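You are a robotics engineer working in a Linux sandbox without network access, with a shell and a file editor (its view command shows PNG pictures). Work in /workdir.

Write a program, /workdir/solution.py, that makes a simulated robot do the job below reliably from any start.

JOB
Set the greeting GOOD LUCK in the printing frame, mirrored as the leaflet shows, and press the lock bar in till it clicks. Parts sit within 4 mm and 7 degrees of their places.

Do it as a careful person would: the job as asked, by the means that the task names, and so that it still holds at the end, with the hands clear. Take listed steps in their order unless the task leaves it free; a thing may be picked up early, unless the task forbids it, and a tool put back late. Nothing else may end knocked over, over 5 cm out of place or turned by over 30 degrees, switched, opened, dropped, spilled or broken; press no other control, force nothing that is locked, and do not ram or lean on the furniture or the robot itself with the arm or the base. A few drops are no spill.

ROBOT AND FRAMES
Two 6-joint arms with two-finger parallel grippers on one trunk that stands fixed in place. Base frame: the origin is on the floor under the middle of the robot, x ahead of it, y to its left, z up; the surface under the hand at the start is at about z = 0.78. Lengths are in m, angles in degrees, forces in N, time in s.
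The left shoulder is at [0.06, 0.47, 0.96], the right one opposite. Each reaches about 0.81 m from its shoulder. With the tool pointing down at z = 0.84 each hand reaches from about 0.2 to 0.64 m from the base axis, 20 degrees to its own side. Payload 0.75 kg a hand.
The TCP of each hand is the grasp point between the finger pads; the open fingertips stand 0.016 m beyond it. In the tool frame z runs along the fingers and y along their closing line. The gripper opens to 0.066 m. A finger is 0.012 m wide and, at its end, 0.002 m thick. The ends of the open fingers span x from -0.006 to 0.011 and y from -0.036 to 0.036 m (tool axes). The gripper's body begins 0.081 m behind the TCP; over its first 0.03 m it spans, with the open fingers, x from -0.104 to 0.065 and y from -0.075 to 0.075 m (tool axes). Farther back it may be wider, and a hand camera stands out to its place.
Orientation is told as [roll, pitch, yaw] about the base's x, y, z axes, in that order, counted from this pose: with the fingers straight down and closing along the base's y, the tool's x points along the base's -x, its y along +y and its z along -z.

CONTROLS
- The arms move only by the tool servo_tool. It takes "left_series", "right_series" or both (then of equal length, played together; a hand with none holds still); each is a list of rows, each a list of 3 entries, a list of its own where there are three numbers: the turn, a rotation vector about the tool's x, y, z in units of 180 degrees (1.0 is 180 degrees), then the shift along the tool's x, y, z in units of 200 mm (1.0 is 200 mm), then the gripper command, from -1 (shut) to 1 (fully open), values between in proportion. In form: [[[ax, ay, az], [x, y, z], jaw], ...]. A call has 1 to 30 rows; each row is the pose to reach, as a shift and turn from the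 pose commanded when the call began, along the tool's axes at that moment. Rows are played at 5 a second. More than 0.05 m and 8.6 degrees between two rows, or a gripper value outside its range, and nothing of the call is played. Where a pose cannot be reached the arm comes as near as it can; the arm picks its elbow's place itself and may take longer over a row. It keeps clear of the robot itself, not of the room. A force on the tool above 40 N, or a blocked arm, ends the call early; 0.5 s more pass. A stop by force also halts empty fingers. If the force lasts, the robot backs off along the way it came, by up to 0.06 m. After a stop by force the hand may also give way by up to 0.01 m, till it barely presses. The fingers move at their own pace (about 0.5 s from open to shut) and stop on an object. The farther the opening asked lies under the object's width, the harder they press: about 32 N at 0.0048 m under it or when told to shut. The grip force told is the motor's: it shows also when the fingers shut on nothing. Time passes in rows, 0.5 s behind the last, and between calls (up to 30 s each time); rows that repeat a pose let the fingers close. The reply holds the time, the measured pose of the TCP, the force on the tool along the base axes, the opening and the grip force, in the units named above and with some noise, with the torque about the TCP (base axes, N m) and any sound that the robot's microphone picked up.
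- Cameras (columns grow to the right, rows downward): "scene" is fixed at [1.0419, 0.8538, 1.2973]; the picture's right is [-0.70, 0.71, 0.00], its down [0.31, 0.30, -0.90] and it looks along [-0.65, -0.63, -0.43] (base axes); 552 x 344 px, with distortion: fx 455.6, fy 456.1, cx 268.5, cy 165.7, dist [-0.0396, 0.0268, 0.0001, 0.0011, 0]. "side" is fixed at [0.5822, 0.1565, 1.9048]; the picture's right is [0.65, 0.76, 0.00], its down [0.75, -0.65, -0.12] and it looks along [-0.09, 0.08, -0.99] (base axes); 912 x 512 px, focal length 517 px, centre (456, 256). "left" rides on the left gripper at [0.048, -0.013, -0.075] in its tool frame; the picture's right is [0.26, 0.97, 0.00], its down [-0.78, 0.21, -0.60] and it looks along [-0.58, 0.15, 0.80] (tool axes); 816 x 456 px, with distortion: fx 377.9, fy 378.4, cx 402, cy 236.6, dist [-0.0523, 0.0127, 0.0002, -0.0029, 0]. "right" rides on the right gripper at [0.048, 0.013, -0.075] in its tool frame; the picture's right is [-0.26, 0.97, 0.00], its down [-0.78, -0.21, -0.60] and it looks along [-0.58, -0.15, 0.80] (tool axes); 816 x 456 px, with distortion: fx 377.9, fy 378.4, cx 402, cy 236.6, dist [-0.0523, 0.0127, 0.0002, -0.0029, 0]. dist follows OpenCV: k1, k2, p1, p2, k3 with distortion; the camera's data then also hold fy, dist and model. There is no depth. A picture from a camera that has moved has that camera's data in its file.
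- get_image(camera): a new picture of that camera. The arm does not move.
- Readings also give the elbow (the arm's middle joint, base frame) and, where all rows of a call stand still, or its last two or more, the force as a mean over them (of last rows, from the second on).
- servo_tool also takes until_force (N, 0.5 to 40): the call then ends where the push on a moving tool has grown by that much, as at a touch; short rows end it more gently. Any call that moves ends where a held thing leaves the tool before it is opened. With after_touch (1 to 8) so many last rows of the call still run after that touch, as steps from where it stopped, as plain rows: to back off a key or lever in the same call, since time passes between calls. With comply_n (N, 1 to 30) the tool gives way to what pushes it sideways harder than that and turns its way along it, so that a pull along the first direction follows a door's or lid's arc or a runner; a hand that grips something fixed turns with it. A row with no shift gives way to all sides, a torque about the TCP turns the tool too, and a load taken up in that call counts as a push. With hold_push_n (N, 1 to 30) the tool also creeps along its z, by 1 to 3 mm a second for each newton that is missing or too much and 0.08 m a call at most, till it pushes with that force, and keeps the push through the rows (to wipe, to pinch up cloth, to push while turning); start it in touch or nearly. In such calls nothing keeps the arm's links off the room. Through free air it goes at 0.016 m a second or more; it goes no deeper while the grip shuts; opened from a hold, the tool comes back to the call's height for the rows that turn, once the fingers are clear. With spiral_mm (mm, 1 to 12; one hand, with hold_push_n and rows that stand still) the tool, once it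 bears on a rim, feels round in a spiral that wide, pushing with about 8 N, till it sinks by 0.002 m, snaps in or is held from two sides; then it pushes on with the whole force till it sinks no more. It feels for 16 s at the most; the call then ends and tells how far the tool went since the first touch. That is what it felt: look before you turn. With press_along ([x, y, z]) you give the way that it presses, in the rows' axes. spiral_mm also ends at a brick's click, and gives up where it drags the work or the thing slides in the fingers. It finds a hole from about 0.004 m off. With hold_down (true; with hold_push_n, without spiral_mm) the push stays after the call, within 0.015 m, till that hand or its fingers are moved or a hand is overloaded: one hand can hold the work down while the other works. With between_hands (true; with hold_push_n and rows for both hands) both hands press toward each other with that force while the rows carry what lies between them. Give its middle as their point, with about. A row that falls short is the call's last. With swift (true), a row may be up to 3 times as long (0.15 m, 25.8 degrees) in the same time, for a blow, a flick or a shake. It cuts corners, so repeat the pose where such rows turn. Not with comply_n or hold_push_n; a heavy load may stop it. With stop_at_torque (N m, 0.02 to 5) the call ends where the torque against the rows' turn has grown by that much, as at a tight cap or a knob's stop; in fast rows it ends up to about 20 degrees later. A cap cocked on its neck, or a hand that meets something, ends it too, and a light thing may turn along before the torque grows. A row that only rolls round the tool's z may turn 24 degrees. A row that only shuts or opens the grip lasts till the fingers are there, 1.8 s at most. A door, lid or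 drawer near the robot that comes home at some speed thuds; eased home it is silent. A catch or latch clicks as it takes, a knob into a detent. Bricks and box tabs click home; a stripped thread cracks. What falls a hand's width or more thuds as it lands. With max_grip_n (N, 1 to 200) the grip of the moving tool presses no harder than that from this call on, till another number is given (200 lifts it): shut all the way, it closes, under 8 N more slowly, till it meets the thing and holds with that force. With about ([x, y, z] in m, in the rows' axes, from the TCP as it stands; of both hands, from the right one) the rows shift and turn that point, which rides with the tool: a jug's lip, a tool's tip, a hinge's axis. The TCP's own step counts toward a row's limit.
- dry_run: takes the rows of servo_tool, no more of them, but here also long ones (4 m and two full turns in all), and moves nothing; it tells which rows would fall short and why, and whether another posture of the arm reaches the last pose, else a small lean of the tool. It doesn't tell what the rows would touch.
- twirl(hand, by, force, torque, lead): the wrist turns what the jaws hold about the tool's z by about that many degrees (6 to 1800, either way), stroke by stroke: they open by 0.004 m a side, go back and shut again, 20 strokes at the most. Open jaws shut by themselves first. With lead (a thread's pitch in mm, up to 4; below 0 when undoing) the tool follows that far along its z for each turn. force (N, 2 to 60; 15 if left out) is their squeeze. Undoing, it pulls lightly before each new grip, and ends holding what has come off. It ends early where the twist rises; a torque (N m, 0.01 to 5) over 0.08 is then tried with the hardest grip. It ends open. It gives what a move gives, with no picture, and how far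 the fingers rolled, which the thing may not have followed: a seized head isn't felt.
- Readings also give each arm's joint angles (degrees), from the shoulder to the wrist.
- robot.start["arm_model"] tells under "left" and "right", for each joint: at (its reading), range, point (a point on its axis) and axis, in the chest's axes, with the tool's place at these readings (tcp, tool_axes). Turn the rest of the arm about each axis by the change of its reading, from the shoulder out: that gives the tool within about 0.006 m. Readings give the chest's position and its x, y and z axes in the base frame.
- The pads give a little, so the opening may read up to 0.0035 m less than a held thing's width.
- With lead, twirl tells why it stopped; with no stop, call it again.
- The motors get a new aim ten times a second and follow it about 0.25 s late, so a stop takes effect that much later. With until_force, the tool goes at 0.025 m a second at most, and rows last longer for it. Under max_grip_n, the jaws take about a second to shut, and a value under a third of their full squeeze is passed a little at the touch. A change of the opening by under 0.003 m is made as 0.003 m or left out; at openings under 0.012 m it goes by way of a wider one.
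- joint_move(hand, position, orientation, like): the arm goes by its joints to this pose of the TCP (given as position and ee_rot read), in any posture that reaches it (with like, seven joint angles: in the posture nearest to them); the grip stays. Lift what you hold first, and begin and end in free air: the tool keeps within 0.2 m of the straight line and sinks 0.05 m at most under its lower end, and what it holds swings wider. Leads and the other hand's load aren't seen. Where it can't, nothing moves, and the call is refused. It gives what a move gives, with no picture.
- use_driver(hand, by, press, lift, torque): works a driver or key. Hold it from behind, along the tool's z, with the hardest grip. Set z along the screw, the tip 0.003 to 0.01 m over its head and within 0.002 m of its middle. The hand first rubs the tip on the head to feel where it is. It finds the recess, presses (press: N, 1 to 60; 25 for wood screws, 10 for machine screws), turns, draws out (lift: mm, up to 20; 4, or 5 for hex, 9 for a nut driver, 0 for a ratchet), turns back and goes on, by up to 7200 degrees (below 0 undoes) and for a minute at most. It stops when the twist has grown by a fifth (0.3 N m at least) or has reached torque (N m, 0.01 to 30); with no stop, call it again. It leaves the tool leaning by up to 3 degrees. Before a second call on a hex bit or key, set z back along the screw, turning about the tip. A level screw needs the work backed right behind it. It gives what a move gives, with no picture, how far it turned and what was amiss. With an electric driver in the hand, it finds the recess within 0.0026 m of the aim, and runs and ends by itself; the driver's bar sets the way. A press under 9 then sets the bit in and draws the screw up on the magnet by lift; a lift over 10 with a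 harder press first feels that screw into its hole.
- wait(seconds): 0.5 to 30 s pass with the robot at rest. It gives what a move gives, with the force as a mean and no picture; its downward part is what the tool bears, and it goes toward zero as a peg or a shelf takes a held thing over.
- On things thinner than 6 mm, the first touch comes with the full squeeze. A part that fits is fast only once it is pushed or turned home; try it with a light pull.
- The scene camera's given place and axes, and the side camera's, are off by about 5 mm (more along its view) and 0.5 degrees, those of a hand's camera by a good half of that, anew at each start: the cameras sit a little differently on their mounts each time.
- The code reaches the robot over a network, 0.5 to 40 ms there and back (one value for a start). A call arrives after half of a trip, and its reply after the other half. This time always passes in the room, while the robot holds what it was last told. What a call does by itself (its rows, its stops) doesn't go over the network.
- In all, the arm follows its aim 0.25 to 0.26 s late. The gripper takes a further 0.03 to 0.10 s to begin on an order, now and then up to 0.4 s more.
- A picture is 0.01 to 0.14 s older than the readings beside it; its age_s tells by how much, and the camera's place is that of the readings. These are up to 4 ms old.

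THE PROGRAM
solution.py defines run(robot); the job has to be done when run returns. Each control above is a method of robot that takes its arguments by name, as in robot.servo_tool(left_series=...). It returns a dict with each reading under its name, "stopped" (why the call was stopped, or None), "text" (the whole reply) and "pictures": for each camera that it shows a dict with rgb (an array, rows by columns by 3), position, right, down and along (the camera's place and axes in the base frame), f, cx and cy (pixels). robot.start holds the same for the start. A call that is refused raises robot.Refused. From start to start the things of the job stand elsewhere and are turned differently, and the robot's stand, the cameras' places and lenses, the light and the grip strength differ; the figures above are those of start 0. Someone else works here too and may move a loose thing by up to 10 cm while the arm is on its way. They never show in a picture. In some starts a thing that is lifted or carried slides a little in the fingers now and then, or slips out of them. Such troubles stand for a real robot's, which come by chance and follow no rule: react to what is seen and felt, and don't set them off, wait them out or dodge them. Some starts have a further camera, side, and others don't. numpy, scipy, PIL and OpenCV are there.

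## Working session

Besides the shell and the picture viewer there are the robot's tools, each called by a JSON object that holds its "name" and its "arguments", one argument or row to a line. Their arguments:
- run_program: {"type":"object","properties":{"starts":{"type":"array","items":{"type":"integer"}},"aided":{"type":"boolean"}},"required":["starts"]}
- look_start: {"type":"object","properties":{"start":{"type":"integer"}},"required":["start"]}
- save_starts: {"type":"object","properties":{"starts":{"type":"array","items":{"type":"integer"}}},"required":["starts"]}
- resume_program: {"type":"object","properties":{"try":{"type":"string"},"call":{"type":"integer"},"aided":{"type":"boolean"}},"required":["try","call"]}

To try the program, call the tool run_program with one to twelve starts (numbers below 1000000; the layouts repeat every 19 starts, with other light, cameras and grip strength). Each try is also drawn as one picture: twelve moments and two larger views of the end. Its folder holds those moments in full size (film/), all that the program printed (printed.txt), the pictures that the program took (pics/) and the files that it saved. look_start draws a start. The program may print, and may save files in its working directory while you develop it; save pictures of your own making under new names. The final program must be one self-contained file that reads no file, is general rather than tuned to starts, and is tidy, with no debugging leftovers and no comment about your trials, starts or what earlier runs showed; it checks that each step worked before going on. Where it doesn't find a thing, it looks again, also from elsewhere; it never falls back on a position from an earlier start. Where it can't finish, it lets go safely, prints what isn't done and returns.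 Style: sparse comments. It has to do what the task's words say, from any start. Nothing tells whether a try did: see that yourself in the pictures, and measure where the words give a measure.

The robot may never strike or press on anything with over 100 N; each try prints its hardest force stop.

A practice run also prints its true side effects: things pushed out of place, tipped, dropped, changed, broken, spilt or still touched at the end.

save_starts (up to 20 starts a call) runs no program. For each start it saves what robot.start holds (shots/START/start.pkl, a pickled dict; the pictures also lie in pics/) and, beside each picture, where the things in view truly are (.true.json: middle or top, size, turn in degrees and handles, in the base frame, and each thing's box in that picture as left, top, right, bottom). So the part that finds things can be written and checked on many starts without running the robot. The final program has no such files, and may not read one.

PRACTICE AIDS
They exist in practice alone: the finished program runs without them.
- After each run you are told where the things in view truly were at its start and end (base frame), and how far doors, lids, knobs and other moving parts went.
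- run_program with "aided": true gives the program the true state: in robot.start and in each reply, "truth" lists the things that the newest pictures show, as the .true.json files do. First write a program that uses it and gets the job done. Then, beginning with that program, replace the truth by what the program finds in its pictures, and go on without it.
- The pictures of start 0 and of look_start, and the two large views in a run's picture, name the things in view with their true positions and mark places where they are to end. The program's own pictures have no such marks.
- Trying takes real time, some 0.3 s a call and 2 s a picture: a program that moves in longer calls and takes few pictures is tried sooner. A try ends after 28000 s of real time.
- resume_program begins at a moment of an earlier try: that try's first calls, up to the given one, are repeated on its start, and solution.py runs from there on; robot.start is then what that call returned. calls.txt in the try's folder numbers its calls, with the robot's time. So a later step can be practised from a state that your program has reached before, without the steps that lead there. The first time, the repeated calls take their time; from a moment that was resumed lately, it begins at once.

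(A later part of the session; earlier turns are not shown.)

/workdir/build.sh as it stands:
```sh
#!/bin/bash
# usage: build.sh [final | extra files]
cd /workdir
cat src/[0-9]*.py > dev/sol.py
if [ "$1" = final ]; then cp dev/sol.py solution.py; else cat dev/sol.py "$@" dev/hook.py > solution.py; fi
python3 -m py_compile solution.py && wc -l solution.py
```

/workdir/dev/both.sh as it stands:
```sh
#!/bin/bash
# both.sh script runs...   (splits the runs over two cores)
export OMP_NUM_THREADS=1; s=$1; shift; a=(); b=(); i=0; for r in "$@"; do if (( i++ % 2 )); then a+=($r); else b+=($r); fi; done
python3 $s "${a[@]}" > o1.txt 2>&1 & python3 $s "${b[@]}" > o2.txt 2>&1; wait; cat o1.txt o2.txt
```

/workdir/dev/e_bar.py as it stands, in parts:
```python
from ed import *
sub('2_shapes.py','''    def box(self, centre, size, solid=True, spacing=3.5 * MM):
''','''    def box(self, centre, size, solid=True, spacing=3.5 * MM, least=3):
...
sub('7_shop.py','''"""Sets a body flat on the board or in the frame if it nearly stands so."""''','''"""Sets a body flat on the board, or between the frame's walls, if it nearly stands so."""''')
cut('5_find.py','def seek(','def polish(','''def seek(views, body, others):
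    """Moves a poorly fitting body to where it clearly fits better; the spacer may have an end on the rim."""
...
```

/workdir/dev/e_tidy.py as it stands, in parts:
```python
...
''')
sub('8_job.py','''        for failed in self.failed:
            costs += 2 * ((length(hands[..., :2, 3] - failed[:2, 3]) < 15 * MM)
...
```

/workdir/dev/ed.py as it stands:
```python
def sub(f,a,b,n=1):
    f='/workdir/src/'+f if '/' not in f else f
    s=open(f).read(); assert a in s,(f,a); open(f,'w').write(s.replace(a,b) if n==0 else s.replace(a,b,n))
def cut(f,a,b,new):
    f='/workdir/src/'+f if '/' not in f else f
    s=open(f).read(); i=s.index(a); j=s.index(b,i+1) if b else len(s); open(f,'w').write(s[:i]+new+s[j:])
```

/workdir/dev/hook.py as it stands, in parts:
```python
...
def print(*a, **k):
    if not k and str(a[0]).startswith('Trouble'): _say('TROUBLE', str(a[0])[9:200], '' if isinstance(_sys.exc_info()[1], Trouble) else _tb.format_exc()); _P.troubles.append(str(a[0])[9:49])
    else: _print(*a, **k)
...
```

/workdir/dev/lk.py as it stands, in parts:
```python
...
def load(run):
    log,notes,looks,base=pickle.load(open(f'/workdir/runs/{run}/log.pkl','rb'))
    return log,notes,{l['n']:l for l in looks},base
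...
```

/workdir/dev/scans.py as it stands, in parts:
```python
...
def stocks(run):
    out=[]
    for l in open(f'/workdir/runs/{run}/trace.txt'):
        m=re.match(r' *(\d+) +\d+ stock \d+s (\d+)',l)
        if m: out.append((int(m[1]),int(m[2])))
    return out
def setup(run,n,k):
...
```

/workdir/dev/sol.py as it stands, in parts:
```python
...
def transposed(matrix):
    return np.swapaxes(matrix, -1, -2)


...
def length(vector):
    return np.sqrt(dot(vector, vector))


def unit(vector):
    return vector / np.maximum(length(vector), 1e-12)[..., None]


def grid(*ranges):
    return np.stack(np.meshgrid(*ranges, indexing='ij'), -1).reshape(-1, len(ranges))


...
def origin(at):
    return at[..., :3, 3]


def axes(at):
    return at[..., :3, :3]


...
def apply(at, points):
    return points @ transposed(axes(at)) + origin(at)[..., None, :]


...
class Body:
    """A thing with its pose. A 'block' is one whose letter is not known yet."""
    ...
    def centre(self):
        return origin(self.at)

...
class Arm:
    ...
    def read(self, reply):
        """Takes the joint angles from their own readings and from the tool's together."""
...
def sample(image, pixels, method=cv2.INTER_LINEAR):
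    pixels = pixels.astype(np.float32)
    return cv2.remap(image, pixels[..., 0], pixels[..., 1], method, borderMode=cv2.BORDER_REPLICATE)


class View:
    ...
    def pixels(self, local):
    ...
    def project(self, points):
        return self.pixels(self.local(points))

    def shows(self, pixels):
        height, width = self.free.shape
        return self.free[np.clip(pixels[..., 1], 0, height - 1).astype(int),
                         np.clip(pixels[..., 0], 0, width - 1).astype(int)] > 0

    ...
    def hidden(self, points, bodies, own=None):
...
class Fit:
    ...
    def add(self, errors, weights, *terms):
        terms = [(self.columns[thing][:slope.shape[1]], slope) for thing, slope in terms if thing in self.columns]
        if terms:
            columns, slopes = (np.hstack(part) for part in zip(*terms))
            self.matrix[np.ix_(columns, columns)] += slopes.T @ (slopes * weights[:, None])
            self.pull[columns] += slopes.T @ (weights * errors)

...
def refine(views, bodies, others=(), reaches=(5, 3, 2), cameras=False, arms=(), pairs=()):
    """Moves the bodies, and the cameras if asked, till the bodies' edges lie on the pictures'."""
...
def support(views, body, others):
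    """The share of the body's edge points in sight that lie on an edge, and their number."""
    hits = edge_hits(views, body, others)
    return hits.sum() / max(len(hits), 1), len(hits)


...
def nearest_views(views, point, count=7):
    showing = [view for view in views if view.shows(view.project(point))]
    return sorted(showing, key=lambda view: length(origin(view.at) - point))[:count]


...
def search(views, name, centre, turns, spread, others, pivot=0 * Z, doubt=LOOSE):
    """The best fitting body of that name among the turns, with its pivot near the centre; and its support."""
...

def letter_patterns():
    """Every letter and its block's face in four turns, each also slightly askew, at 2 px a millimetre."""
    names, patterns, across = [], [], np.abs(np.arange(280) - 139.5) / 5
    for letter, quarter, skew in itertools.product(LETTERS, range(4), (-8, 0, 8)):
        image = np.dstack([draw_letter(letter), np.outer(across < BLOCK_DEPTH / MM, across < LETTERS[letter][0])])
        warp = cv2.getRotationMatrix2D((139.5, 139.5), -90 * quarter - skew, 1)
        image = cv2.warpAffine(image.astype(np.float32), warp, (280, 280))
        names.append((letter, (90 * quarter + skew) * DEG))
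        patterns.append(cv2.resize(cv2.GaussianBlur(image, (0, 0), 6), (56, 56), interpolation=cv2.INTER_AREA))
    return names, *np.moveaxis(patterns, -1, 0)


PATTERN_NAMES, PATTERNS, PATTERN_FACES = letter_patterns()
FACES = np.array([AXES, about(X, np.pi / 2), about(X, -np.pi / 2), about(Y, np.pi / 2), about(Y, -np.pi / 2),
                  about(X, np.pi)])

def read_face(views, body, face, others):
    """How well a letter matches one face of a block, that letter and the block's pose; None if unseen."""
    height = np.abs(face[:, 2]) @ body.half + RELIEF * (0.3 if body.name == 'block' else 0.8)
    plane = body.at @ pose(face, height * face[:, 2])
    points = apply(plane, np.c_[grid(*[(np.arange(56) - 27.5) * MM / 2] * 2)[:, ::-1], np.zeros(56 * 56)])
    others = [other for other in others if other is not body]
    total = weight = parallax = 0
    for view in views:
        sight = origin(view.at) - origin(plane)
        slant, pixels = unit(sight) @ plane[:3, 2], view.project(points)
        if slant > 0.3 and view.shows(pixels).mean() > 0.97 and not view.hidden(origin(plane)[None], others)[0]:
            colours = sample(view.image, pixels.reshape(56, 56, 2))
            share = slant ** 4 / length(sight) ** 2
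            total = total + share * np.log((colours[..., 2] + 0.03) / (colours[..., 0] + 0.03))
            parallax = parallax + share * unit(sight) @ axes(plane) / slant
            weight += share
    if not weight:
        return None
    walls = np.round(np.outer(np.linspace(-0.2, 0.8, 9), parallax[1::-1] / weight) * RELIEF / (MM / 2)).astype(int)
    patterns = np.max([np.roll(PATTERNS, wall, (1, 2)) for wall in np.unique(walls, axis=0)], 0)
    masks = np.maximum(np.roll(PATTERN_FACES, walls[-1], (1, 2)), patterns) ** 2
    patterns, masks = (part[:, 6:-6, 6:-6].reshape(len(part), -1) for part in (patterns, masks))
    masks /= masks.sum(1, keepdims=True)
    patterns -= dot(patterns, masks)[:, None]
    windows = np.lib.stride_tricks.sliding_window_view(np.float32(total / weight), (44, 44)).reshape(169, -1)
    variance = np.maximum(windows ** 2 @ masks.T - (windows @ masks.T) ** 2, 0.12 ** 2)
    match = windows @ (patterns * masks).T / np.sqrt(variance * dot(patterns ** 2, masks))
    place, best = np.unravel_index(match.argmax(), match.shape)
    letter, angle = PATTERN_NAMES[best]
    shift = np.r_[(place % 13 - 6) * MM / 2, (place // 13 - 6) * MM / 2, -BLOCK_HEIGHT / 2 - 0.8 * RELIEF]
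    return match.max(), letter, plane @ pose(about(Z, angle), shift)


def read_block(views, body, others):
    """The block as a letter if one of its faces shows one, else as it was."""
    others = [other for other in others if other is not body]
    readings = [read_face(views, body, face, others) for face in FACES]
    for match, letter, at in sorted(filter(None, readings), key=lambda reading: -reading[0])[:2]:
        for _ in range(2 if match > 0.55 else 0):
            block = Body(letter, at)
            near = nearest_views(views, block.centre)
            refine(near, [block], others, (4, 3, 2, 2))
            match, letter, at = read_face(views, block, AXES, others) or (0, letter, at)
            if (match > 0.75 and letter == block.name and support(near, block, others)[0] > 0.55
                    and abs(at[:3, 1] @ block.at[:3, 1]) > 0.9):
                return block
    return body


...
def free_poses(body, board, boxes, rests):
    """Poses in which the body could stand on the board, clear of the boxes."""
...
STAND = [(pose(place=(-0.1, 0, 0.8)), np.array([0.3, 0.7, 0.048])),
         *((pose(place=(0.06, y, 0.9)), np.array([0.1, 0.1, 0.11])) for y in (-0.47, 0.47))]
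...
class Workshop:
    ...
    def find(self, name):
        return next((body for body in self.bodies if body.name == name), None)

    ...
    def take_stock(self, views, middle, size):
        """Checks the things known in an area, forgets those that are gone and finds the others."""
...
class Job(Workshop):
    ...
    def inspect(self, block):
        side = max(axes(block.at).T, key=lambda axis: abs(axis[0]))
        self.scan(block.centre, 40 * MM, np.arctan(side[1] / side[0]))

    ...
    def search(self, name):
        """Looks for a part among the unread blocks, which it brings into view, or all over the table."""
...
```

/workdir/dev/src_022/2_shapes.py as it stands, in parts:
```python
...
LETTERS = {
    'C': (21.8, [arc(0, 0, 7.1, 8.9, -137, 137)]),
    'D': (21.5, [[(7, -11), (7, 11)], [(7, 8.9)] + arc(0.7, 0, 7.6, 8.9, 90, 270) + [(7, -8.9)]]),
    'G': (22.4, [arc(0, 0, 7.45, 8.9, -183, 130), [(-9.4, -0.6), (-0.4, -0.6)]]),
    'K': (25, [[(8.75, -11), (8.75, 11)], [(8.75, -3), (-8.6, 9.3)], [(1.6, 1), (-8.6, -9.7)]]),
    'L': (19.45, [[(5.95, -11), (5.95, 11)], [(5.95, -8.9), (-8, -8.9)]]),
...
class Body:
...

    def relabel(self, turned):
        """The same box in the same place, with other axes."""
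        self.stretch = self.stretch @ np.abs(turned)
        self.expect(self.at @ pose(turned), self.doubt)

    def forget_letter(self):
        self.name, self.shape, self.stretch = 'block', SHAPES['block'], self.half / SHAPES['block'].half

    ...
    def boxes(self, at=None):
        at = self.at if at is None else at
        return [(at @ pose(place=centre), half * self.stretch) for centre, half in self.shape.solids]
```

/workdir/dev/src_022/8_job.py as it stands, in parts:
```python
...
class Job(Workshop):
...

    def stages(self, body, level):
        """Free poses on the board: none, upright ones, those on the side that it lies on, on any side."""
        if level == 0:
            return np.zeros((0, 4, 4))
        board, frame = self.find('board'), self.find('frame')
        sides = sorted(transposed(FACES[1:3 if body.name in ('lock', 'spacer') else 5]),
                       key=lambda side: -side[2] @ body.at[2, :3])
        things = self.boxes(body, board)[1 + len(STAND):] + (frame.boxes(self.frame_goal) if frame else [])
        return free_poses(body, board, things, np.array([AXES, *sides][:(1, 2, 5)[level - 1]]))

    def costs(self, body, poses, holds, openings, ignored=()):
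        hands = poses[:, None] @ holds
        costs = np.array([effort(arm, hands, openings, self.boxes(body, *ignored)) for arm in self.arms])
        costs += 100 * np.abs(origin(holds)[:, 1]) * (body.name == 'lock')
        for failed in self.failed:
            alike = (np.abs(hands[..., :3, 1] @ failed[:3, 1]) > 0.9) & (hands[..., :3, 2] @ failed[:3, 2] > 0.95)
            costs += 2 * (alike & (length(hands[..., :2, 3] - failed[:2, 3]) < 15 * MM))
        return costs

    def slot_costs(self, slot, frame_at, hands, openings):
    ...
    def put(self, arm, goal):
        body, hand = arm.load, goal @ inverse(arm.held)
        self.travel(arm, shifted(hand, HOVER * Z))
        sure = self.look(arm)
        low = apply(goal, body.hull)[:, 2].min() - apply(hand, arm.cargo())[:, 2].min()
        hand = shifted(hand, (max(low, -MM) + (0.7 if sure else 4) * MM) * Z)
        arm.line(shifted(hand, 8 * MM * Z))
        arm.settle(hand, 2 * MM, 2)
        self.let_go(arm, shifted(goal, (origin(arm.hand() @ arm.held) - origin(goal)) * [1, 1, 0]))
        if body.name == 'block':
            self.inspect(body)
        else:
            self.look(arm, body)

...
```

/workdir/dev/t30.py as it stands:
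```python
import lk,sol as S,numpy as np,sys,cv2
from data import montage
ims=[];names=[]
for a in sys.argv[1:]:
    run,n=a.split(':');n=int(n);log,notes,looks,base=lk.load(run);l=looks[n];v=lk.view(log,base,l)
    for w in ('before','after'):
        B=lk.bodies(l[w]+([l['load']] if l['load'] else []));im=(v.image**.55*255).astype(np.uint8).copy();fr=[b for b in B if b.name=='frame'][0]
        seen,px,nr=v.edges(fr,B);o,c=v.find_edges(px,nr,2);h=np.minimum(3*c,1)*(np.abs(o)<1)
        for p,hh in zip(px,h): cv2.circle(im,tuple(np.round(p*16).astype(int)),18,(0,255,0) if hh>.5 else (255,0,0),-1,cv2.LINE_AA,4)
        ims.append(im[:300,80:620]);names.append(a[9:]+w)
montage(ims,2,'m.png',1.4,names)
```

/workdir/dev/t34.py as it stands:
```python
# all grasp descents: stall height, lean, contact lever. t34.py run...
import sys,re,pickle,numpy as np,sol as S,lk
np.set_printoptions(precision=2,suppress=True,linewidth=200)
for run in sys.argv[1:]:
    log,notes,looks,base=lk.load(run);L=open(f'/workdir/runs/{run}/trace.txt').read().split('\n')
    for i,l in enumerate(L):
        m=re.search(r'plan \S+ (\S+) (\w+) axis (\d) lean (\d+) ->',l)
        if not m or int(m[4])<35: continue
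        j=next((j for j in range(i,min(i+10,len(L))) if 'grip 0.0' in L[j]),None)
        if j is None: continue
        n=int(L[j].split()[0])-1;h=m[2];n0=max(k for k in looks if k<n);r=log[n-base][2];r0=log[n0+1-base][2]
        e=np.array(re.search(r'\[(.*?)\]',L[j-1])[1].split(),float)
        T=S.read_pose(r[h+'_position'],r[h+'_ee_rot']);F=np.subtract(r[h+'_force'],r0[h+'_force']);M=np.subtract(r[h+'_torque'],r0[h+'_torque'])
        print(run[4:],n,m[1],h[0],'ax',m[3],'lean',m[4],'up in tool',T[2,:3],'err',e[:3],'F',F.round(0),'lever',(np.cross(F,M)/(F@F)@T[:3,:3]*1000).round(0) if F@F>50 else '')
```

```bash
cd /workdir/dev; export OMP_NUM_THREADS=1; for r in ../runs/0{14,15,16,17,18,19,20,21,22}_*; do [ -f $r/trace.txt ] && echo -n "$(basename $r):$(grep -c ' stock ' $r/trace.txt) "; done; echo; cat st.py; cat t32.py; ls t2*.py t3*.py | tr '\n' ' '; head -2 t2[0-3].py t25.py t2[7-9].py t30.py t31.py t34.py t35.py | grep -E '^(#|==)' | tr '\n' ' '; du -sh ../runs; df -h /workdir | tail -1
```

```text
014_start11:2 015_start11:2 016_start19:21 016_start21:16 016_start27:3 016_start29:4 016_start33:3 016_start35:3 017_start38:4 017_start39:3 017_start46:3 017_start48:4 017_start52:3 017_start54:16 018_start41:16 018_start42:1 018_start43:32 018_start44:5 018_start45:3 018_start47:16 019_start49:1 019_start50:1 019_start51:4 019_start53:2 019_start55:3 019_start60:4 019_start62:5 019_start73:3 020_start100:0 020_start101:0 020_start102:0 020_start103:0 020_start105:0 020_start106:0 020_start107:1 020_start108:4 020_start66:3 020_start75:0 021_start100:6 021_start101:2 021_start102:1 021_start103:1 021_start105:8 021_start106:25 021_start109:4 021_start110:3 021_start111:2 021_start75:8 022_start112:4 022_start113:2 022_start114:80 022_start115:3 022_start116:4 022_start117:5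 022_start118:1 022_start119:4 022_start120:5 022_start121:1 
import sys,pickle,glob,time,numpy as np
import sol as S
np.set_printoptions(precision=2,suppress=True,linewidth=200)
class R: pass
rb=R();rb.start=pickle.load(open('/workdir/shots/0/start.pkl','rb'))
def job_at(run,n=None):
    n=n or max(int(f.split('_')[-1][:-4]) for f in glob.glob(f'/workdir/runs/{run}/state_*.pkl'))
    st=pickle.load(open(f'/workdir/runs/{run}/state_{n}.pkl','rb'));job=S.Job(rb)
    for a,d in zip(job.arms,st['arms']): a.__dict__.update(d)
    for name,at,stretch in st['bodies']:
        b=S.Body(name,at,S.FIXED if name=='board' else S.SEEN);b.stretch=stretch;b.elastic=False;job.bodies.append(b)
    job.active=next((a for a in job.arms if a.name==st['active']),None);job.__dict__.update(st['other']);return job
# replay the survey of a run: t32.py run... (PROF=1 profiles)
import sys,os,time,pickle,numpy as np,resource
import sol as S
from rec import unpack
class Fake:
    Refused=RuntimeError
    def __init__(s,log):
        s.log=log;s.k=0;s.start=unpack(log[0][2]);s.gaps=[];s.t=time.process_time()
    def __getattr__(s,name):
        def call(**kw):
            s.gaps.append(time.process_time()-s.t)
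            try:
                if name=='wait': return {}
                if name!='get_image':
                    j=s.k+1
                    while s.log[j][0] not in('get_image',): j+=1
                    if s.log[s.k+1][0]!='get_image': s.k+=1
                    return s.log[s.k][2]
                s.k+=1
                while s.log[s.k][0]!='get_image':
                    for a in s.job.arms: a.read(s.log[s.k][2])
                    s.k+=1
                return unpack(s.log[s.k][2])
            finally: s.t=time.process_time()
        return call
def survey(run):
    log=pickle.load(open(f'/workdir/runs/{run}/log.pkl','rb'))[0]
    rb=Fake(log);job=rb.job=S.Job(rb)
    def travel(self,goal,boxes):
        while rb.log[rb.k+1][0] not in ('get_image',):
            rb.k+=1
            for a in job.arms: a.read(rb.log[rb.k][2])
    S.Arm.travel=travel;S.Arm.jump=lambda s,q:None
    cams=[c[1]['camera'] for c in log if c[0]=='get_image']
    t=time.process_time();job.survey();rb.gaps.append(time.process_time()-rb.t)
    print(run,'cpu %.0f gap %.0f rss %d'%(time.process_time()-t,max(rb.gaps),resource.getrusage(0).ru_maxrss/1024),' '.join('%s(%.0f,%.0f,%.0f)'%(b.name,*(b.centre*1000-[0,0,780])) for b in sorted(job.bodies,key=lambda b:(b.name,b.centre[1]))))
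    return job
if __name__=='__main__':
    for run in sys.argv[1:]:
        if os.environ.get('PROF'):
            import cProfile,pstats
            p=cProfile.Profile();p.enable();survey(run);p.disable();pstats.Stats(p).sort_stats(os.environ['PROF']).print_stats(24)
        else: survey(run)
t2.py t20.py t21.py t22.py t23.py t24.py t25.py t26.py t27.py t28.py t29.py t3.py t30.py t31.py t32.py t33.py t34.py t35.py t36.py t37.py t38.py t39.py ==> t20.py <== ==> t21.py <== ==> t22.py <== ==> t23.py <== ==> t25.py <== ==> t27.py <== ==> t28.py <== ==> t29.py <== ==> t30.py <== ==> t31.py <== # debug a look: prints supports at stages ==> t34.py <== # all grasp descents: stall height, lean, contact lever. t34.py run... ==> t35.py <== # gap of the hand's back part at the end of leaning grasps 6.5G	../runs
/dev/vda        252G  8.0G   74G  10% /
```

```bash
cd /workdir/dev; export OMP_NUM_THREADS=1; cat > t44.py <<'E'
# cache the read_block calls of recorded scans: t44.py run...
from scans import *
import cv2
os.makedirs('rb',exist_ok=True)
class Stub:
    def __getattr__(s,n): return lambda **k:{}
rb0=S.read_block;CALLS=[]
def read_block(views,body,others):
    CALLS.append((body.at.copy(),body.stretch.copy(),[(b.name,b.at.copy(),b.stretch.copy()) for b in others]));return rb0(views,body,others)
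S.read_block=read_block
for run in sys.argv[1:]:
    tr={int(l.split()[0]):l for l in open(f'/workdir/runs/{run}/trace.txt') if ' stock ' in l}
    data=lk.load(run);lk_load=lk.load;lk.load=lambda r:data
    st=[(n,k) for n,k in stocks(run) if k<=5]
    if len(st)>10: st=st[:6]+st[6::len(st)//5]
    for n,k in st:
        r=setup(run,n,k)
        if not r: continue
        job,V,c,size,T=r;job.robot=Stub();m=re.search(r'@(-?\d+),(-?\d+),(\d+)',tr[n])
        if m: c=np.r_[float(m[1]),float(m[2]),795]/1000;size=(float(m[3])/500,)*2
        job.bodies=[b for b in job.bodies if b.name not in S.LETTERS or S.length(b.centre[:2]-c[:2])>.02]
        try: job.take_stock(V,c,size)
        except Exception as e: print(run,n,e)
        if CALLS:
            for v in V: v.image=np.round(v.image*255).astype(np.uint8);v.arm=v.edge_maps=None
            pickle.dump((V,list(CALLS),T),open(f'rb/{run}_{n}.pkl','wb'))
        CALLS.clear()
    lk.load=lk_load
E
cp sol.py sol_new.py; cp sol_022.py sol.py; time ./both.sh t44.py $(cd ../runs; for r in 0{16,17,18,19,20,21,22}_*; do [ -f $r/log.pkl ] && echo $r; done); ls rb | wc -l; du -sh rb; cp sol_new.py sol.py
```

```text
Still running in the background as job /tmp/bash_jobs.1000/bf1971b56e29 (pid 10601).
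```

```bash
cd /workdir/dev; python3 - <<'E'
from ed import *
cut('8_job.py','    def stages(self, body, level):','    def costs(self','''    def stages(self, body, level):
        """Free poses on the board: none, upright ones, those on the side that it lies on, on any side.

        For an unread block, any side but the one that it lies on will do for upright.
        """
        def sides(faces):
            return sorted(transposed(faces), key=lambda side: -side[2] @ body.at[2, :3])

        if level == 0:
            return np.zeros((0, 4, 4))
        if body.name == 'block':
            rests = sides(FACES)[level == 1:5]
        else:
            rests = [AXES, *sides(FACES[1:5 if body.name in LETTERS else 3])][:(1, 2, 5)[level - 1]]
        board, frame = self.find('board'), self.find('frame')
        things = self.boxes(body, board)[1 + len(STAND):] + (frame.boxes(self.frame_goal) if frame else [])
        return free_poses(body, board, things, np.array(rests))

''')
sub('8_job.py','''                if body.name == 'block':
                    faces = FACES[np.abs(FACES[:, :, 2] @ body.at[2, :3]) < 0.75]
                    body.relabel(np.round(max(faces, key=lambda face: face[:, 2] @ body.at[0, :3])))
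''','')
cut('2_shapes.py','    def relabel(self, turned):','    def forget_letter','')
E
grep -n relabel ../src/*.py; ls rb | wc -l
```

```text
121
```

```bash
cd /workdir/dev; export OMP_NUM_THREADS=1; cat /tmp/bash_jobs.1000/bf1971b56e29/stdout | tail; cd ..; ./build.sh; cd dev; cat > t45.py <<'E'
# compare readers on the cached calls: t45.py tag files... (env W = window px, OLD=1)
import sys,os,pickle,glob,inspect,numpy as np,cv2
import sol as S, sol_022 as O
def variant(W):
    src=inspect.getsource(S.read_face);N=W+12;pad=(N-56)//2
    src=src.replace('np.arange(56) - 27.5','np.arange(%d) - %f'%(N,(N-1)/2)).replace('56 * 56','%d'%(N*N)).replace('56, 56','%d, %d'%(N,N)).replace('(44, 44)','(%d, %d)'%(W,W))
    d=dict(S.__dict__)
    for k in ('PATTERNS','PATTERN_FACES'): d[k]=np.pad(d[k],((0,0),(pad,pad),(pad,pad)))
    exec(src,d);return d['read_face']
READ={'old':O.read_face,'44':variant(44),'48':variant(48),'52':variant(52)}
def tries(rf,views,body,others):
    out=[];readings=[rf(views,body,f,others) for f in S.FACES]
    for m0,letter,at in sorted(filter(None,readings),key=lambda r:-r[0])[:2]:
        match=m0
        for _ in range(2 if match>.55 else 0):
            b=S.Body(letter,at);near=S.nearest_views(views,b.centre);S.refine(near,[b],others,(4,3,2,2))
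            match,letter,at=rf(views,b,S.AXES,others) or (0,letter,at);s=S.support(near,b,others)[0]
            same=letter==b.name and abs(at[:3,1]@b.at[:3,1])>.9
            out.append((b.name,m0,match,s,same,b.at.copy()))
            if same and match>.75 and s>.55: return out
    return out
res={}
for f in sys.argv[1:]:
    V,calls,T=pickle.load(open(f,'rb'))
    for v in V: v.image=v.image.astype(np.float32)/255
    for k,(at,st,oth) in enumerate(calls):
        b=S.Body('block',at);b.stretch=st;others=[]
        for nm,a,s in oth: x=S.Body(nm,a);x.stretch=s;others.append(x)
        res[f,k]=(at,T,{n:tries(rf,V,b,others) for n,rf in READ.items()})
pickle.dump(res,open('res_%d.pkl'%os.getpid(),'wb'))
E
rm -f res_*.pkl; time ./both.sh t45.py rb/*.pkl
```

```text
159
1.2G	rb
2253 solution.py
Still running in the background as job /tmp/bash_jobs.1000/59fc953c680e (pid 10710).
```

```bash
cd /workdir/dev; export OMP_NUM_THREADS=1; cat /tmp/bash_jobs.1000/59fc953c680e/stdout | tail -5; cat > t46.py <<'E'
import pickle,glob,numpy as np,collections,sys
res={}
for f in glob.glob('res_*.pkl'): res.update(pickle.load(open(f,'rb')))
def final(t): return t[-1] if t and t[-1][4] and t[-1][2]>.75 and t[-1][3]>.55 else None
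print(len(res));names=list(next(iter(res.values()))[2])
for n in names:
    fs=[final(r[2][n]) for r in res.values()];fs=[f for f in fs if f]
    print(n,len(fs),'up',sum(f[5][2,2]>.7 for f in fs),'match pct',np.percentile([f[2] for f in fs],[2,10,50]).round(2),'L rejected by support',sum(any(x[0]=='L' and x[4] and x[2]>.75 and x[3]<=.55 for x in r[2][n]) for r in res.values()))
for key,(at,T,r) in sorted(res.items()):
    fs=[final(r[n]) for n in names]
    if len({f and f[0] for f in fs})>1:
        t=T and min(T,key=lambda t:np.linalg.norm(t['centre']-at[:3,3]))
        print(key[0][3:-4].replace('start',''),key[1],' | '.join('%s %.2f/%.2f%s'%(f[0],f[2],f[3],'u' if f[5][2,2]>.7 else '') if f else '-' for f in fs),t and (t['name'],round(np.linalg.norm(t['centre']-at[:3,3])*1e3)) or '')
E
python3 t46.py
```

```text
159
1.2G	rb
2253 solution.py
1575
old 130 up 56 match pct [0.76 0.78 0.87] L rejected by support 123
44 221 up 67 match pct [0.76 0.78 0.88] L rejected by support 329
48 224 up 60 match pct [0.77 0.78 0.86] L rejected by support 315
52 214 up 58 match pct [0.76 0.77 0.85] L rejected by support 289
016_19_114 4 L 0.77/0.67 | L 0.93/0.68 | - | - ('O', 11)
016_19_114 9 - | - | L 0.95/0.60u | L 0.95/0.60u ('L', 3)
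016_19_166 0 - | D 0.76/0.57 | - | - ('D', 8)
016_19_176 0 - | - | D 0.79/0.56 | - ('D', 7)
016_19_199 2 - | - | L 0.80/0.56u | L 0.80/0.56u ('T', 8)
016_19_199 3 - | L 0.82/0.60u | L 0.81/0.60u | L 0.81/0.60u ('T', 6)
016_19_199 8 T 0.80/0.57u | T 0.84/0.57u | - | - ('T', 16)
016_21_111 0 - | G 0.80/0.68 | G 0.82/0.84 | G 0.82/0.84 ('G', 4)
016_21_111 1 - | G 0.81/0.83 | G 0.82/0.83 | G 0.82/0.84 ('G', 4)
016_21_121 0 - | G 0.80/0.85 | G 0.80/0.85 | G 0.80/0.85 ('G', 4)
016_21_121 1 - | G 0.81/0.84 | G 0.81/0.84 | G 0.81/0.84 ('G', 4)
016_21_86 1 L 0.80/0.56 | L 0.92/0.56 | L 0.89/0.56 | - ('G', 5)
016_29_180 0 - | D 0.76/0.65 | O 0.79/0.82 | O 0.76/0.82 ('D', 3)
016_29_180 1 - | O 0.78/0.80 | O 0.79/0.79 | O 0.76/0.81 ('D', 5)
016_35_261 0 - | - | U 0.80/0.78 | U 0.80/0.78 ('U', 1)
016_35_261 1 - | - | U 0.80/0.77 | U 0.81/0.77 ('U', 2)
017_38_131 0 - | C 0.77/0.63 | - | - ('D', 9)
017_38_156 0 - | D 0.84/0.68 | D 0.84/0.68 | D 0.83/0.68 ('D', 7)
017_38_156 1 - | D 0.84/0.67 | D 0.84/0.67 | D 0.82/0.67 ('D', 7)
017_38_189 6 - | L 0.86/0.60 | L 0.87/0.58 | L 0.86/0.58 ('K', 11)
017_46_161 0 - | D 0.81/0.87 | D 0.81/0.87 | D 0.81/0.87 ('O', 7)
017_46_161 1 - | D 0.81/0.91 | D 0.81/0.91 | D 0.81/0.91 ('O', 7)
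017_46_161 8 - | L 0.84/0.66 | L 0.84/0.66 | L 0.83/0.66 ('U', 13)
017_46_161 10 - | L 0.78/0.55 | - | L 0.77/0.55 ('C', 15)
017_46_161 30 - | U 0.98/0.95u | - | - ('U', 4)
017_46_172 10 - | - | L 0.85/0.69 | L 0.84/0.76 ('O', 15)
017_46_172 11 - | L 0.88/0.64 | - | - ('D', 11)
017_52_277 0 - | C 0.89/0.81 | C 0.88/0.81 | C 0.85/0.81 ('C', 2)
017_52_277 1 - | C 0.89/0.80 | C 0.89/0.80 | C 0.86/0.80 ('C', 2)
017_54_158 12 - | - | P 0.78/0.55 | - ('O', 31)
017_54_171 10 L 0.79/0.57 | L 0.82/0.57 | L 0.77/0.57 | - ('O', 31)
017_54_197 3 L 0.87/0.60 | L 0.88/0.60 | L 0.81/0.58 | - ('U', 1)
017_54_236 3 L 0.88/0.56 | L 0.89/0.56 | L 0.81/0.56 | - ('U', 3)
017_54_275 3 - | - | L 0.82/0.56 | L 0.78/0.56 ('U', 6)
017_54_275 9 T 0.80/0.55 | - | T 0.84/0.55 | T 0.84/0.55 ('ink pad lid', 19)
018_41_179 0 - | P 0.78/0.56 | P 0.79/0.56 | P 0.79/0.56 ('spacer', 20)
018_41_179 1 - | P 0.80/0.65 | P 0.77/0.64 | P 0.77/0.61 ('spacer', 19)
018_41_179 16 - | T 0.79/0.60 | T 0.79/0.60 | T 0.79/0.60 ('Q', 8)
018_41_179 32 - | - | L 0.87/0.56 | L 0.87/0.56 ('L', 4)
018_41_179 33 - | L 0.91/0.61 | L 0.86/0.61 | L 0.83/0.61 ('L', 3)
018_41_192 0 - | P 0.78/0.60 | P 0.76/0.64 | P 0.76/0.64 ('spacer', 20)
018_41_192 2 - | - | L 0.87/0.56 | L 0.92/0.61 ('L', 3)
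018_41_192 3 - | - | L 0.89/0.56 | L 0.86/0.56 ('L', 3)
018_41_192 9 - | P 0.77/0.64 | P 0.79/0.64 | P 0.79/0.64 ('spacer', 19)
018_41_192 17 - | L 0.86/0.65 | L 0.89/0.64 | L 0.89/0.64 ('Q', 7)
018_41_205 11 - | P 0.79/0.63 | P 0.82/0.63 | P 0.81/0.63 ('spacer', 20)
018_41_205 15 - | L 0.87/0.56 | - | - ('Q', 8)
018_41_205 16 - | - | T 0.81/0.56 | T 0.82/0.56 ('Q', 9)
018_41_205 18 - | - | - | P 0.76/0.55 ('spacer', 41)
018_41_218 0 - | - | P 0.76/0.61 | P 0.76/0.61 ('spacer', 19)
018_41_218 8 - | P 0.75/0.56 | P 0.77/0.56 | - ('spacer', 20)
018_41_218 16 - | L 0.89/0.70 | L 0.88/0.70 | L 0.88/0.70 ('Q', 7)
018_41_231 0 - | - | P 0.77/0.56 | P 0.77/0.56 ('spacer', 20)
018_41_231 1 - | P 0.77/0.64 | P 0.78/0.64 | P 0.76/0.59 ('spacer', 19)
018_41_231 2 - | L 0.95/0.62 | L 0.89/0.58 | L 0.87/0.58 ('L', 3)
018_41_231 16 - | L 0.88/0.61 | L 0.88/0.61 | L 0.87/0.61 ('Q', 12)
018_41_244 0 - | P 0.79/0.59 | P 0.81/0.59 | P 0.81/0.59 ('spacer', 19)
018_41_244 1 - | P 0.77/0.65 | P 0.76/0.64 | P 0.75/0.64 ('spacer', 18)
018_41_244 2 - | - | L 0.85/0.59 | L 0.85/0.59 ('L', 3)
018_41_244 3 - | - | L 0.85/0.57 | - ('L', 1)
018_41_244 4 - | - | - | L 0.83/0.58 ('D', 17)
018_41_244 7 - | - | P 0.77/0.56 | - ('spacer', 21)
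018_41_244 10 - | L 0.80/0.68 | - | - ('spacer', 36)
018_41_244 12 - | P 0.76/0.57 | P 0.79/0.57 | P 0.78/0.57 ('spacer', 21)
018_41_244 16 - | L 0.87/0.61 | L 0.86/0.61 | L 0.86/0.61 ('Q', 8)
018_41_244 17 - | - | T 0.82/0.60 | T 0.84/0.60 ('Q', 8)
018_41_257 1 - | P 0.79/0.66 | P 0.76/0.63 | P 0.76/0.64 ('spacer', 18)
018_41_257 2 - | L 0.88/0.66 | L 0.87/0.66 | L 0.87/0.66 ('L', 3)
018_41_257 3 - | L 0.94/0.57 | L 0.88/0.61 | L 0.85/0.61 ('L', 3)
018_41_257 11 - | P 0.86/0.57 | P 0.86/0.64 | P 0.86/0.64 ('spacer', 21)
018_41_257 36 - | L 0.84/0.56 | L 0.79/0.56 | - ('spacer', 36)
018_41_296 1 - | - | P 0.79/0.63 | P 0.78/0.68 ('spacer', 19)
018_41_296 2 - | - | - | L 0.87/0.58 ('L', 3)
018_41_296 3 - | - | L 0.86/0.59 | L 0.86/0.60 ('L', 1)
018_41_296 9 - | P 0.76/0.57 | P 0.77/0.57 | P 0.77/0.57 ('spacer', 21)
018_41_296 11 - | - | L 0.77/0.60 | - ('spacer', 36)
018_41_296 16 - | L 0.86/0.57 | L 0.85/0.57 | - ('Q', 9)
018_41_335 0 - | P 0.80/0.70 | P 0.81/0.70 | P 0.81/0.71 ('spacer', 20)
018_41_335 7 - | P 0.75/0.62 | P 0.78/0.62 | P 0.78/0.62 ('spacer', 20)
018_43_102 11 - | L 0.77/0.59u | - | - ('U', 8)
018_43_102 18 - | - | - | L 0.89/0.62 ('K', 8)
018_43_646 4 - | L 0.79/0.61 | L 0.77/0.61 | L 0.76/0.61 ('ink pad', 33)
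018_44_143 16 - | L 0.83/0.57u | - | - ('spacer', 36)
018_44_143 18 - | - | P 0.77/0.55 | P 0.80/0.55 ('spacer', 23)
018_44_155 0 - | L 0.83/0.58 | L 0.80/0.60 | L 0.77/0.55 ('spacer', 16)
018_44_155 2 - | L 0.84/0.55 | - | - ('spacer', 10)
018_44_155 4 - | L 0.90/0.60 | L 0.91/0.57 | L 0.89/0.57 ('spacer', 35)
018_44_155 12 - | O 0.95/0.66u | O 0.95/0.66u | O 0.95/0.66u ('O', 6)
018_45_208 8 - | L 0.79/0.74u | L 0.78/0.74u | L 0.77/0.74u ('T', 8)
018_45_208 9 - | L 0.80/0.70u | L 0.79/0.70u | L 0.78/0.70u ('T', 8)
018_47_185 3 - | L 0.80/0.66u | - | - ('T', 5)
020_66_211 0 U 0.87/0.85 | - | U 0.90/0.85 | U 0.89/0.85 
021_100_502 6 L 0.78/0.68 | - | - | - 
021_105_182 0 - | D 0.75/0.81 | D 0.78/0.81 | D 0.78/0.81 
021_105_182 1 - | C 0.76/0.76 | C 0.75/0.74 | C 0.76/0.74 
021_105_206 0 - | D 0.86/0.83 | D 0.86/0.83 | D 0.84/0.83 
021_105_206 1 - | D 0.86/0.83 | D 0.86/0.83 | D 0.84/0.83 
021_105_218 0 - | D 0.85/0.82 | D 0.85/0.82 | D 0.83/0.82 
021_105_218 1 - | D 0.85/0.82 | D 0.85/0.82 | D 0.83/0.82 
021_105_243 1 D 0.82/0.64 | - | - | - 
021_106_108 24 - | L 0.77/0.63 | - | - 
021_106_184 20 - | L 0.78/0.60u | - | - 
021_106_184 29 O 0.79/0.57u | O 0.80/0.57u | - | - 
021_106_215 11 L 0.76/0.56 | - | - | - 
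021_106_401 0 - | G 0.87/0.94 | G 0.89/0.94 | G 0.89/0.94 
021_106_401 1 - | G 0.87/0.94 | G 0.89/0.94 | G 0.89/0.94 
021_109_240 3 - | L 0.88/0.60 | L 0.85/0.62 | L 0.84/0.63 
021_109_240 9 U 0.96/0.93u | L 0.92/0.56 | L 0.90/0.56 | L 0.89/0.56 
021_109_240 24 - | P 0.79/0.57 | - | - 
021_109_269 0 L 0.78/0.55 | - | - | - 
021_111_245 0 L 0.83/0.55 | U 0.85/0.69 | U 0.84/0.69 | U 0.84/0.69 
021_75_242 0 U 0.83/0.67 | L 0.92/0.90 | L 0.92/0.91 | L 0.90/0.91 
021_75_242 16 - | L 0.79/0.63u | L 0.78/0.63u | L 0.77/0.63u 
021_75_242 17 - | L 0.79/0.63u | L 0.78/0.63u | L 0.77/0.63u 
021_75_275 0 U 0.80/0.70 | L 0.91/0.89 | L 0.92/0.89 | L 0.91/0.89 
021_75_275 3 T 0.83/0.58u | T 0.88/0.58u | T 0.78/0.58u | - 
022_112_174 1 - | - | L 0.79/0.61 | - 
022_112_174 2 - | L 0.79/0.56 | - | - 
022_114_1212 0 - | D 0.86/0.75 | D 0.86/0.75 | D 0.84/0.75 
022_114_1212 1 - | D 0.86/0.75 | D 0.86/0.73 | D 0.84/0.74 
022_114_1495 0 - | D 0.86/0.65 | D 0.85/0.65 | D 0.81/0.65 
022_114_1495 1 - | D 0.86/0.64 | D 0.85/0.64 | D 0.81/0.64 
022_114_162 0 - | D 0.85/0.77 | D 0.85/0.78 | D 0.84/0.77 
022_114_162 1 - | D 0.85/0.77 | D 0.85/0.78 | D 0.84/0.77 
022_114_174 0 - | D 0.85/0.73 | D 0.85/0.73 | D 0.83/0.73 
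022_114_174 1 - | D 0.85/0.73 | D 0.85/0.73 | D 0.83/0.73 
022_114_284 0 - | D 0.78/0.72 | D 0.78/0.72 | D 0.77/0.72 
022_114_284 1 - | D 0.78/0.72 | D 0.78/0.72 | D 0.77/0.72 
022_114_297 0 - | D 0.78/0.73 | D 0.78/0.73 | D 0.77/0.73 
022_114_297 1 - | D 0.78/0.73 | D 0.78/0.72 | D 0.77/0.73 
022_114_603 0 - | D 0.78/0.69 | D 0.78/0.69 | D 0.76/0.69 
022_114_603 1 - | D 0.78/0.71 | D 0.77/0.69 | D 0.76/0.69 
022_114_895 0 - | D 0.86/0.72 | D 0.86/0.72 | D 0.84/0.72 
022_114_895 1 - | D 0.86/0.71 | D 0.86/0.71 | D 0.83/0.71 
022_116_305 0 - | T 0.76/0.61u | - | - 
022_116_305 2 - | L 0.95/0.56 | - | - 
022_116_305 3 - | L 0.95/0.57 | L 0.92/0.57 | L 0.88/0.57 
022_116_305 4 - | L 0.97/0.98u | - | - 
022_117_291 1 - | L 0.78/0.74 | - | - 
022_117_291 2 - | L 0.88/0.67 | L 0.82/0.68 | L 0.82/0.68 
022_120_158 10 - | L 0.94/0.59 | L 0.92/0.59 | L 0.92/0.59 
022_120_158 19 - | L 0.90/0.58 | L 0.86/0.56 | - 
022_120_82 0 L 0.83/0.63 | G 0.83/0.78 | G 0.85/0.78 | G 0.86/0.78 
```

```bash
cd /workdir/dev; export OMP_NUM_THREADS=1; cat > t47.py <<'E'
import pickle,glob,numpy as np,collections,sys
from sol import *
res={}
for f in glob.glob('res_*.pkl'): res.update(pickle.load(open(f,'rb')))
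def final(t): return t[-1] if t and t[-1][4] and t[-1][2]>.75 and t[-1][3]>.55 else None
def wooden(views,block,others):
    spots=grid((-.75,0,.75),(-.75,0,.75),[1]);tints=[[]]
    for view,face in itertools.product(views,FACES[1:]):
        points=apply(block.at,spots@face.T*block.half);pixels=view.project(points)
        if unit(origin(view.at)-points[4])@axes(block.at)@face[:,2]>.25:
            colours=np.log(sample(view.image,pixels[None])[0]+.03)[view.shows(pixels)&~view.hidden(points,others)]
            tints.append(colours[:,0]-colours[:,2])
    t=np.concatenate(tints)
    return (np.mean(t>max(.6*np.median(t),.1)),np.median(t),len(t)) if len(t) else (1,0,0)
last=None;rows=[]
for key,(at,T,r) in sorted(res.items()):
    f=final(r['48'])
    if not f: continue
    if key[0]!=last:
        V,calls,_=pickle.load(open(key[0],'rb'));last=key[0]
        for v in V: v.image=v.image.astype(np.float32)/255
    others=[]
    for nm,a,s in calls[key[1]][2]: x=Body(nm,a);x.stretch=s;others.append(x)
    b=Body(f[0],f[5]);w=wooden(V,b,others)
    t=T and min(T,key=lambda t:np.linalg.norm(t['centre']-b.centre))
    lab=('ok' if t['name']==f[0] else 'other') if t and np.linalg.norm(t['centre']-b.centre)<.011 else 'far' if t else '?'
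    rows.append((lab,f[5][2,2]>.7,f[0],f[2],f[3],*w,key[0][3:-4].replace('start',''),t and t['name']))
pickle.dump(rows,open('rows.pkl','wb'))
for lab in ('ok','other','far','?'):
  for up in (1,0):
    seen=set();out=[]
    for r in sorted(rows,key=lambda r:r[5]):
        if r[0]==lab and r[1]==up and (r[8][:7],r[2],round(r[5],1)) not in seen: seen.add((r[8][:7],r[2],round(r[5],1)));out.append('%s%.0f/%.0f/%.0f'%(r[2],r[3]*100,r[4]*100,r[5]*100))
    print(lab,'up' if up else 'side',' '.join(out))
E
python3 t47.py
```

```text
ok up Q92/59/48 Q93/67/56 O95/66/60 L95/60/67 T82/61/67 Q95/83/67 O98/98/75 T82/60/78 O97/85/81 L97/99/83 Q95/96/83 O97/91/85 U98/96/89 C96/98/93 O94/81/97 D94/93/98 L98/97/100
ok side L92/59/67 L85/59/94 L86/61/95 D79/56/98 U89/64/99 G82/84/100 U80/78/100 D84/68/100 L94/83/100 D85/78/100 O86/91/100 D81/80/100 K80/72/100 O86/83/100 C88/81/100 G79/80/100 G87/89/100 L96/79/100 O93/68/100 U90/74/100 D86/82/100 O89/84/100 U92/86/100 L95/89/100 C93/87/100 G84/85/100
other up L80/56/44 L78/74/65 L81/60/87 L79/70/90
other side L88/61/12 T79/60/42 L87/58/54 T82/60/56 L81/56/72 L82/55/78 L81/59/86 O79/82/94 L89/56/100 D81/87/100
far up 
far side L80/60/5 L79/56/8 P79/56/8 T84/55/15 P77/56/21 L91/57/24 L84/66/33 L77/57/38 P78/55/39 L77/61/51 L77/60/57 P77/55/61 L85/69/100
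? up Q90/64/43 G86/57/55 U97/74/55 T85/61/59 T94/65/64 Q93/66/64 G95/80/66 T78/58/67 L78/63/72 O98/98/83 G97/97/86 K97/99/87 G98/96/100
? side L82/68/36 L92/57/44 L86/56/45 L79/61/49 L85/62/50 L92/64/58 L89/63/67 L90/56/75 C75/74/88 D78/81/89 C91/84/96 U84/69/96 O92/69/99 U84/87/99 U89/69/100 G85/90/100 G87/72/100 D86/83/100 K77/70/100 O83/85/100 G89/94/100 C91/84/100 D86/73/100 L95/81/100 O89/87/100 L96/67/100 D86/75/100 L94/88/100 D86/73/100 G87/94/100 U81/86/100 L90/84/100 C93/89/100 G84/73/100 G88/92/100
```

```bash
cd /workdir/dev; export OMP_NUM_THREADS=1; python3 - <<'E'
from ed import *
import re
old=open('src_022/5_find.py').read()
a=old.index('def letter_patterns():');b=old.index('FACES = np.array')
cut('5_find.py','def letter_patterns():','FACES = np.array([AXES',old[a:b])
sub('5_find.py',"    masks = np.maximum(np.roll(PATTERN_FACES, walls[-1], (1, 2)), patterns) ** 2\n",
"    masks = np.maximum(np.roll(np.pad(np.ones((44, 44), np.float32), 6), walls[-1], (0, 1)), patterns) ** 2\n")
sub('5_find.py','''def read_block(views''','''def wood_share(views, block, others):
    """How much of a block's plain faces is seen in the colour of wood."""
    spots, tints = grid(*[(-0.75, 0, 0.75)] * 2, [1]), [[]]
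    for view, face in itertools.product(views, FACES[1:]):
        points = apply(block.at, spots @ face.T * block.half)
        if unit(origin(view.at) - points.mean(0)) @ axes(block.at) @ face[:, 2] > 0.25:
            pixels = view.project(points)
            colours = sample(view.image, pixels[None])[0][view.shows(pixels) & ~view.hidden(points, others)]
            tints.append(np.log(colours + 0.03) @ [1, 0, -1])
    tints = np.concatenate(tints)
    return np.mean(tints > max(0.6 * np.median(tints), 0.1)) if len(tints) else 1


def read_block(views''')
sub('5_find.py','''                    and abs(at[:3, 1] @ block.at[:3, 1]) > 0.9):
''','''                    and abs(at[:3, 1] @ block.at[:3, 1]) > 0.9
                    and (block.at[2, 2] > 0.7 or wood_share(near, block, others) > 0.85)):
''')
E
cd ..; ./build.sh; cd dev; cat > t48.py <<'E'
# new read_block against the cached old results
import sys,pickle,glob,numpy as np
import sol as S
res={}
for f in glob.glob('res_*.pkl'): res.update(pickle.load(open(f,'rb')))
def final(t): return t[-1] if t and t[-1][4] and t[-1][2]>.75 and t[-1][3]>.55 else None
n=0
for f in sys.argv[1:]:
    V,calls,T=pickle.load(open(f,'rb'));out=[]
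    for v in V: v.image=v.image.astype(np.float32)/255
    for k,(at,st,oth) in enumerate(calls):
        b=S.Body('block',at);b.stretch=st;others=[]
        for nm,a,s in oth: x=S.Body(nm,a);x.stretch=s;others.append(x)
        r=S.read_block(V,b,others);o=final(res[f,k][2]['old']);n+=r is not b
        if (o[0] if o else 'block')!=r.name:
            t=T and min(T,key=lambda t:np.linalg.norm(t['centre']-r.centre))
            out.append('%s>%s%s'%(o[0]+'u'*int(o[5][2,2]>.7) if o else '-','-' if r is b else r.name+'u'*int(r.at[2,2]>.7)+'%.0f'%(100*S.support(V,r,others)[0]),'(%s%d)'%(t['name'],np.linalg.norm(t['centre']-r.centre)*1e3) if t else ''))
    if out: print(f[3:-4].replace('start',''),*out,end=' | ')
print(n)
E
time ./both.sh t48.py rb/*.pkl
```

```text
2267 solution.py
016_19_176 ->D56(D9) | 016_21_111 ->G68(G4) ->G83(G4) | 016_29_180 ->O81(D3) ->O80(D3) | 017_38_156 ->D68(D6) ->D67(D6) | 017_46_161 ->D87(O6) ->D91(O6) | 017_52_277 ->C81(C2) ->C80(C2) | 017_54_171 L>-(U1) L>-(O30) | 017_54_275 T>-(ink pad lid19) | 018_41_179 P>-(spacer20) ->L59(L4) | 018_41_231 ->L62(L4) P>-(spacer19) | 018_41_257 ->L66(L5) ->L57(L6) | 021_100_502 L>- | 021_105_206 ->D83 ->D83 | 021_106_215 L>- | 022_114_1212 ->D75 ->D74 | 022_114_1495 ->D65 ->D64 | 022_114_174 ->D73 ->D73 | 022_114_297 ->D73 ->D73 | 022_114_895 ->D70 ->D71 | 022_116_305 ->Lu98 | 022_117_291 ->L76 ->L72 | 022_120_158 L>- | 87
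016_19_114 L>-(O11) | 016_19_166 ->D57(D9) | 016_19_199 Tu>-(T15) | 016_21_121 ->G85(G4) ->G58(G4) | 017_38_189 Lu>-(L13) | 017_46_172 ->L64(D12) | 017_54_158 L>-(U6) | 017_54_184 L>-(U0) | 017_54_314 L>-(U0) | 018_41_192 ->L61(L5) | 018_41_244 L>-(spacer32) | 018_43_102 ->Uu59(U6) | 018_44_155 ->Ou64(O3) | 021_105_182 ->D81 | 021_105_218 ->D82 ->D82 | 021_105_255 K>- | 021_106_128 ->L65 Gu>L53 | 021_106_184 L>- | 021_106_401 ->G94 ->G94 | 021_111_245 L>U69 | 021_75_242 U>- | 021_75_275 U>- | 022_114_162 ->D77 ->D77 | 022_114_284 ->D72 ->D72 | 022_114_603 ->D68 ->D70 | 022_120_82 L>G78 | 73
real	3m27.239s
user	6m10.617s
sys	0m4.639s
```

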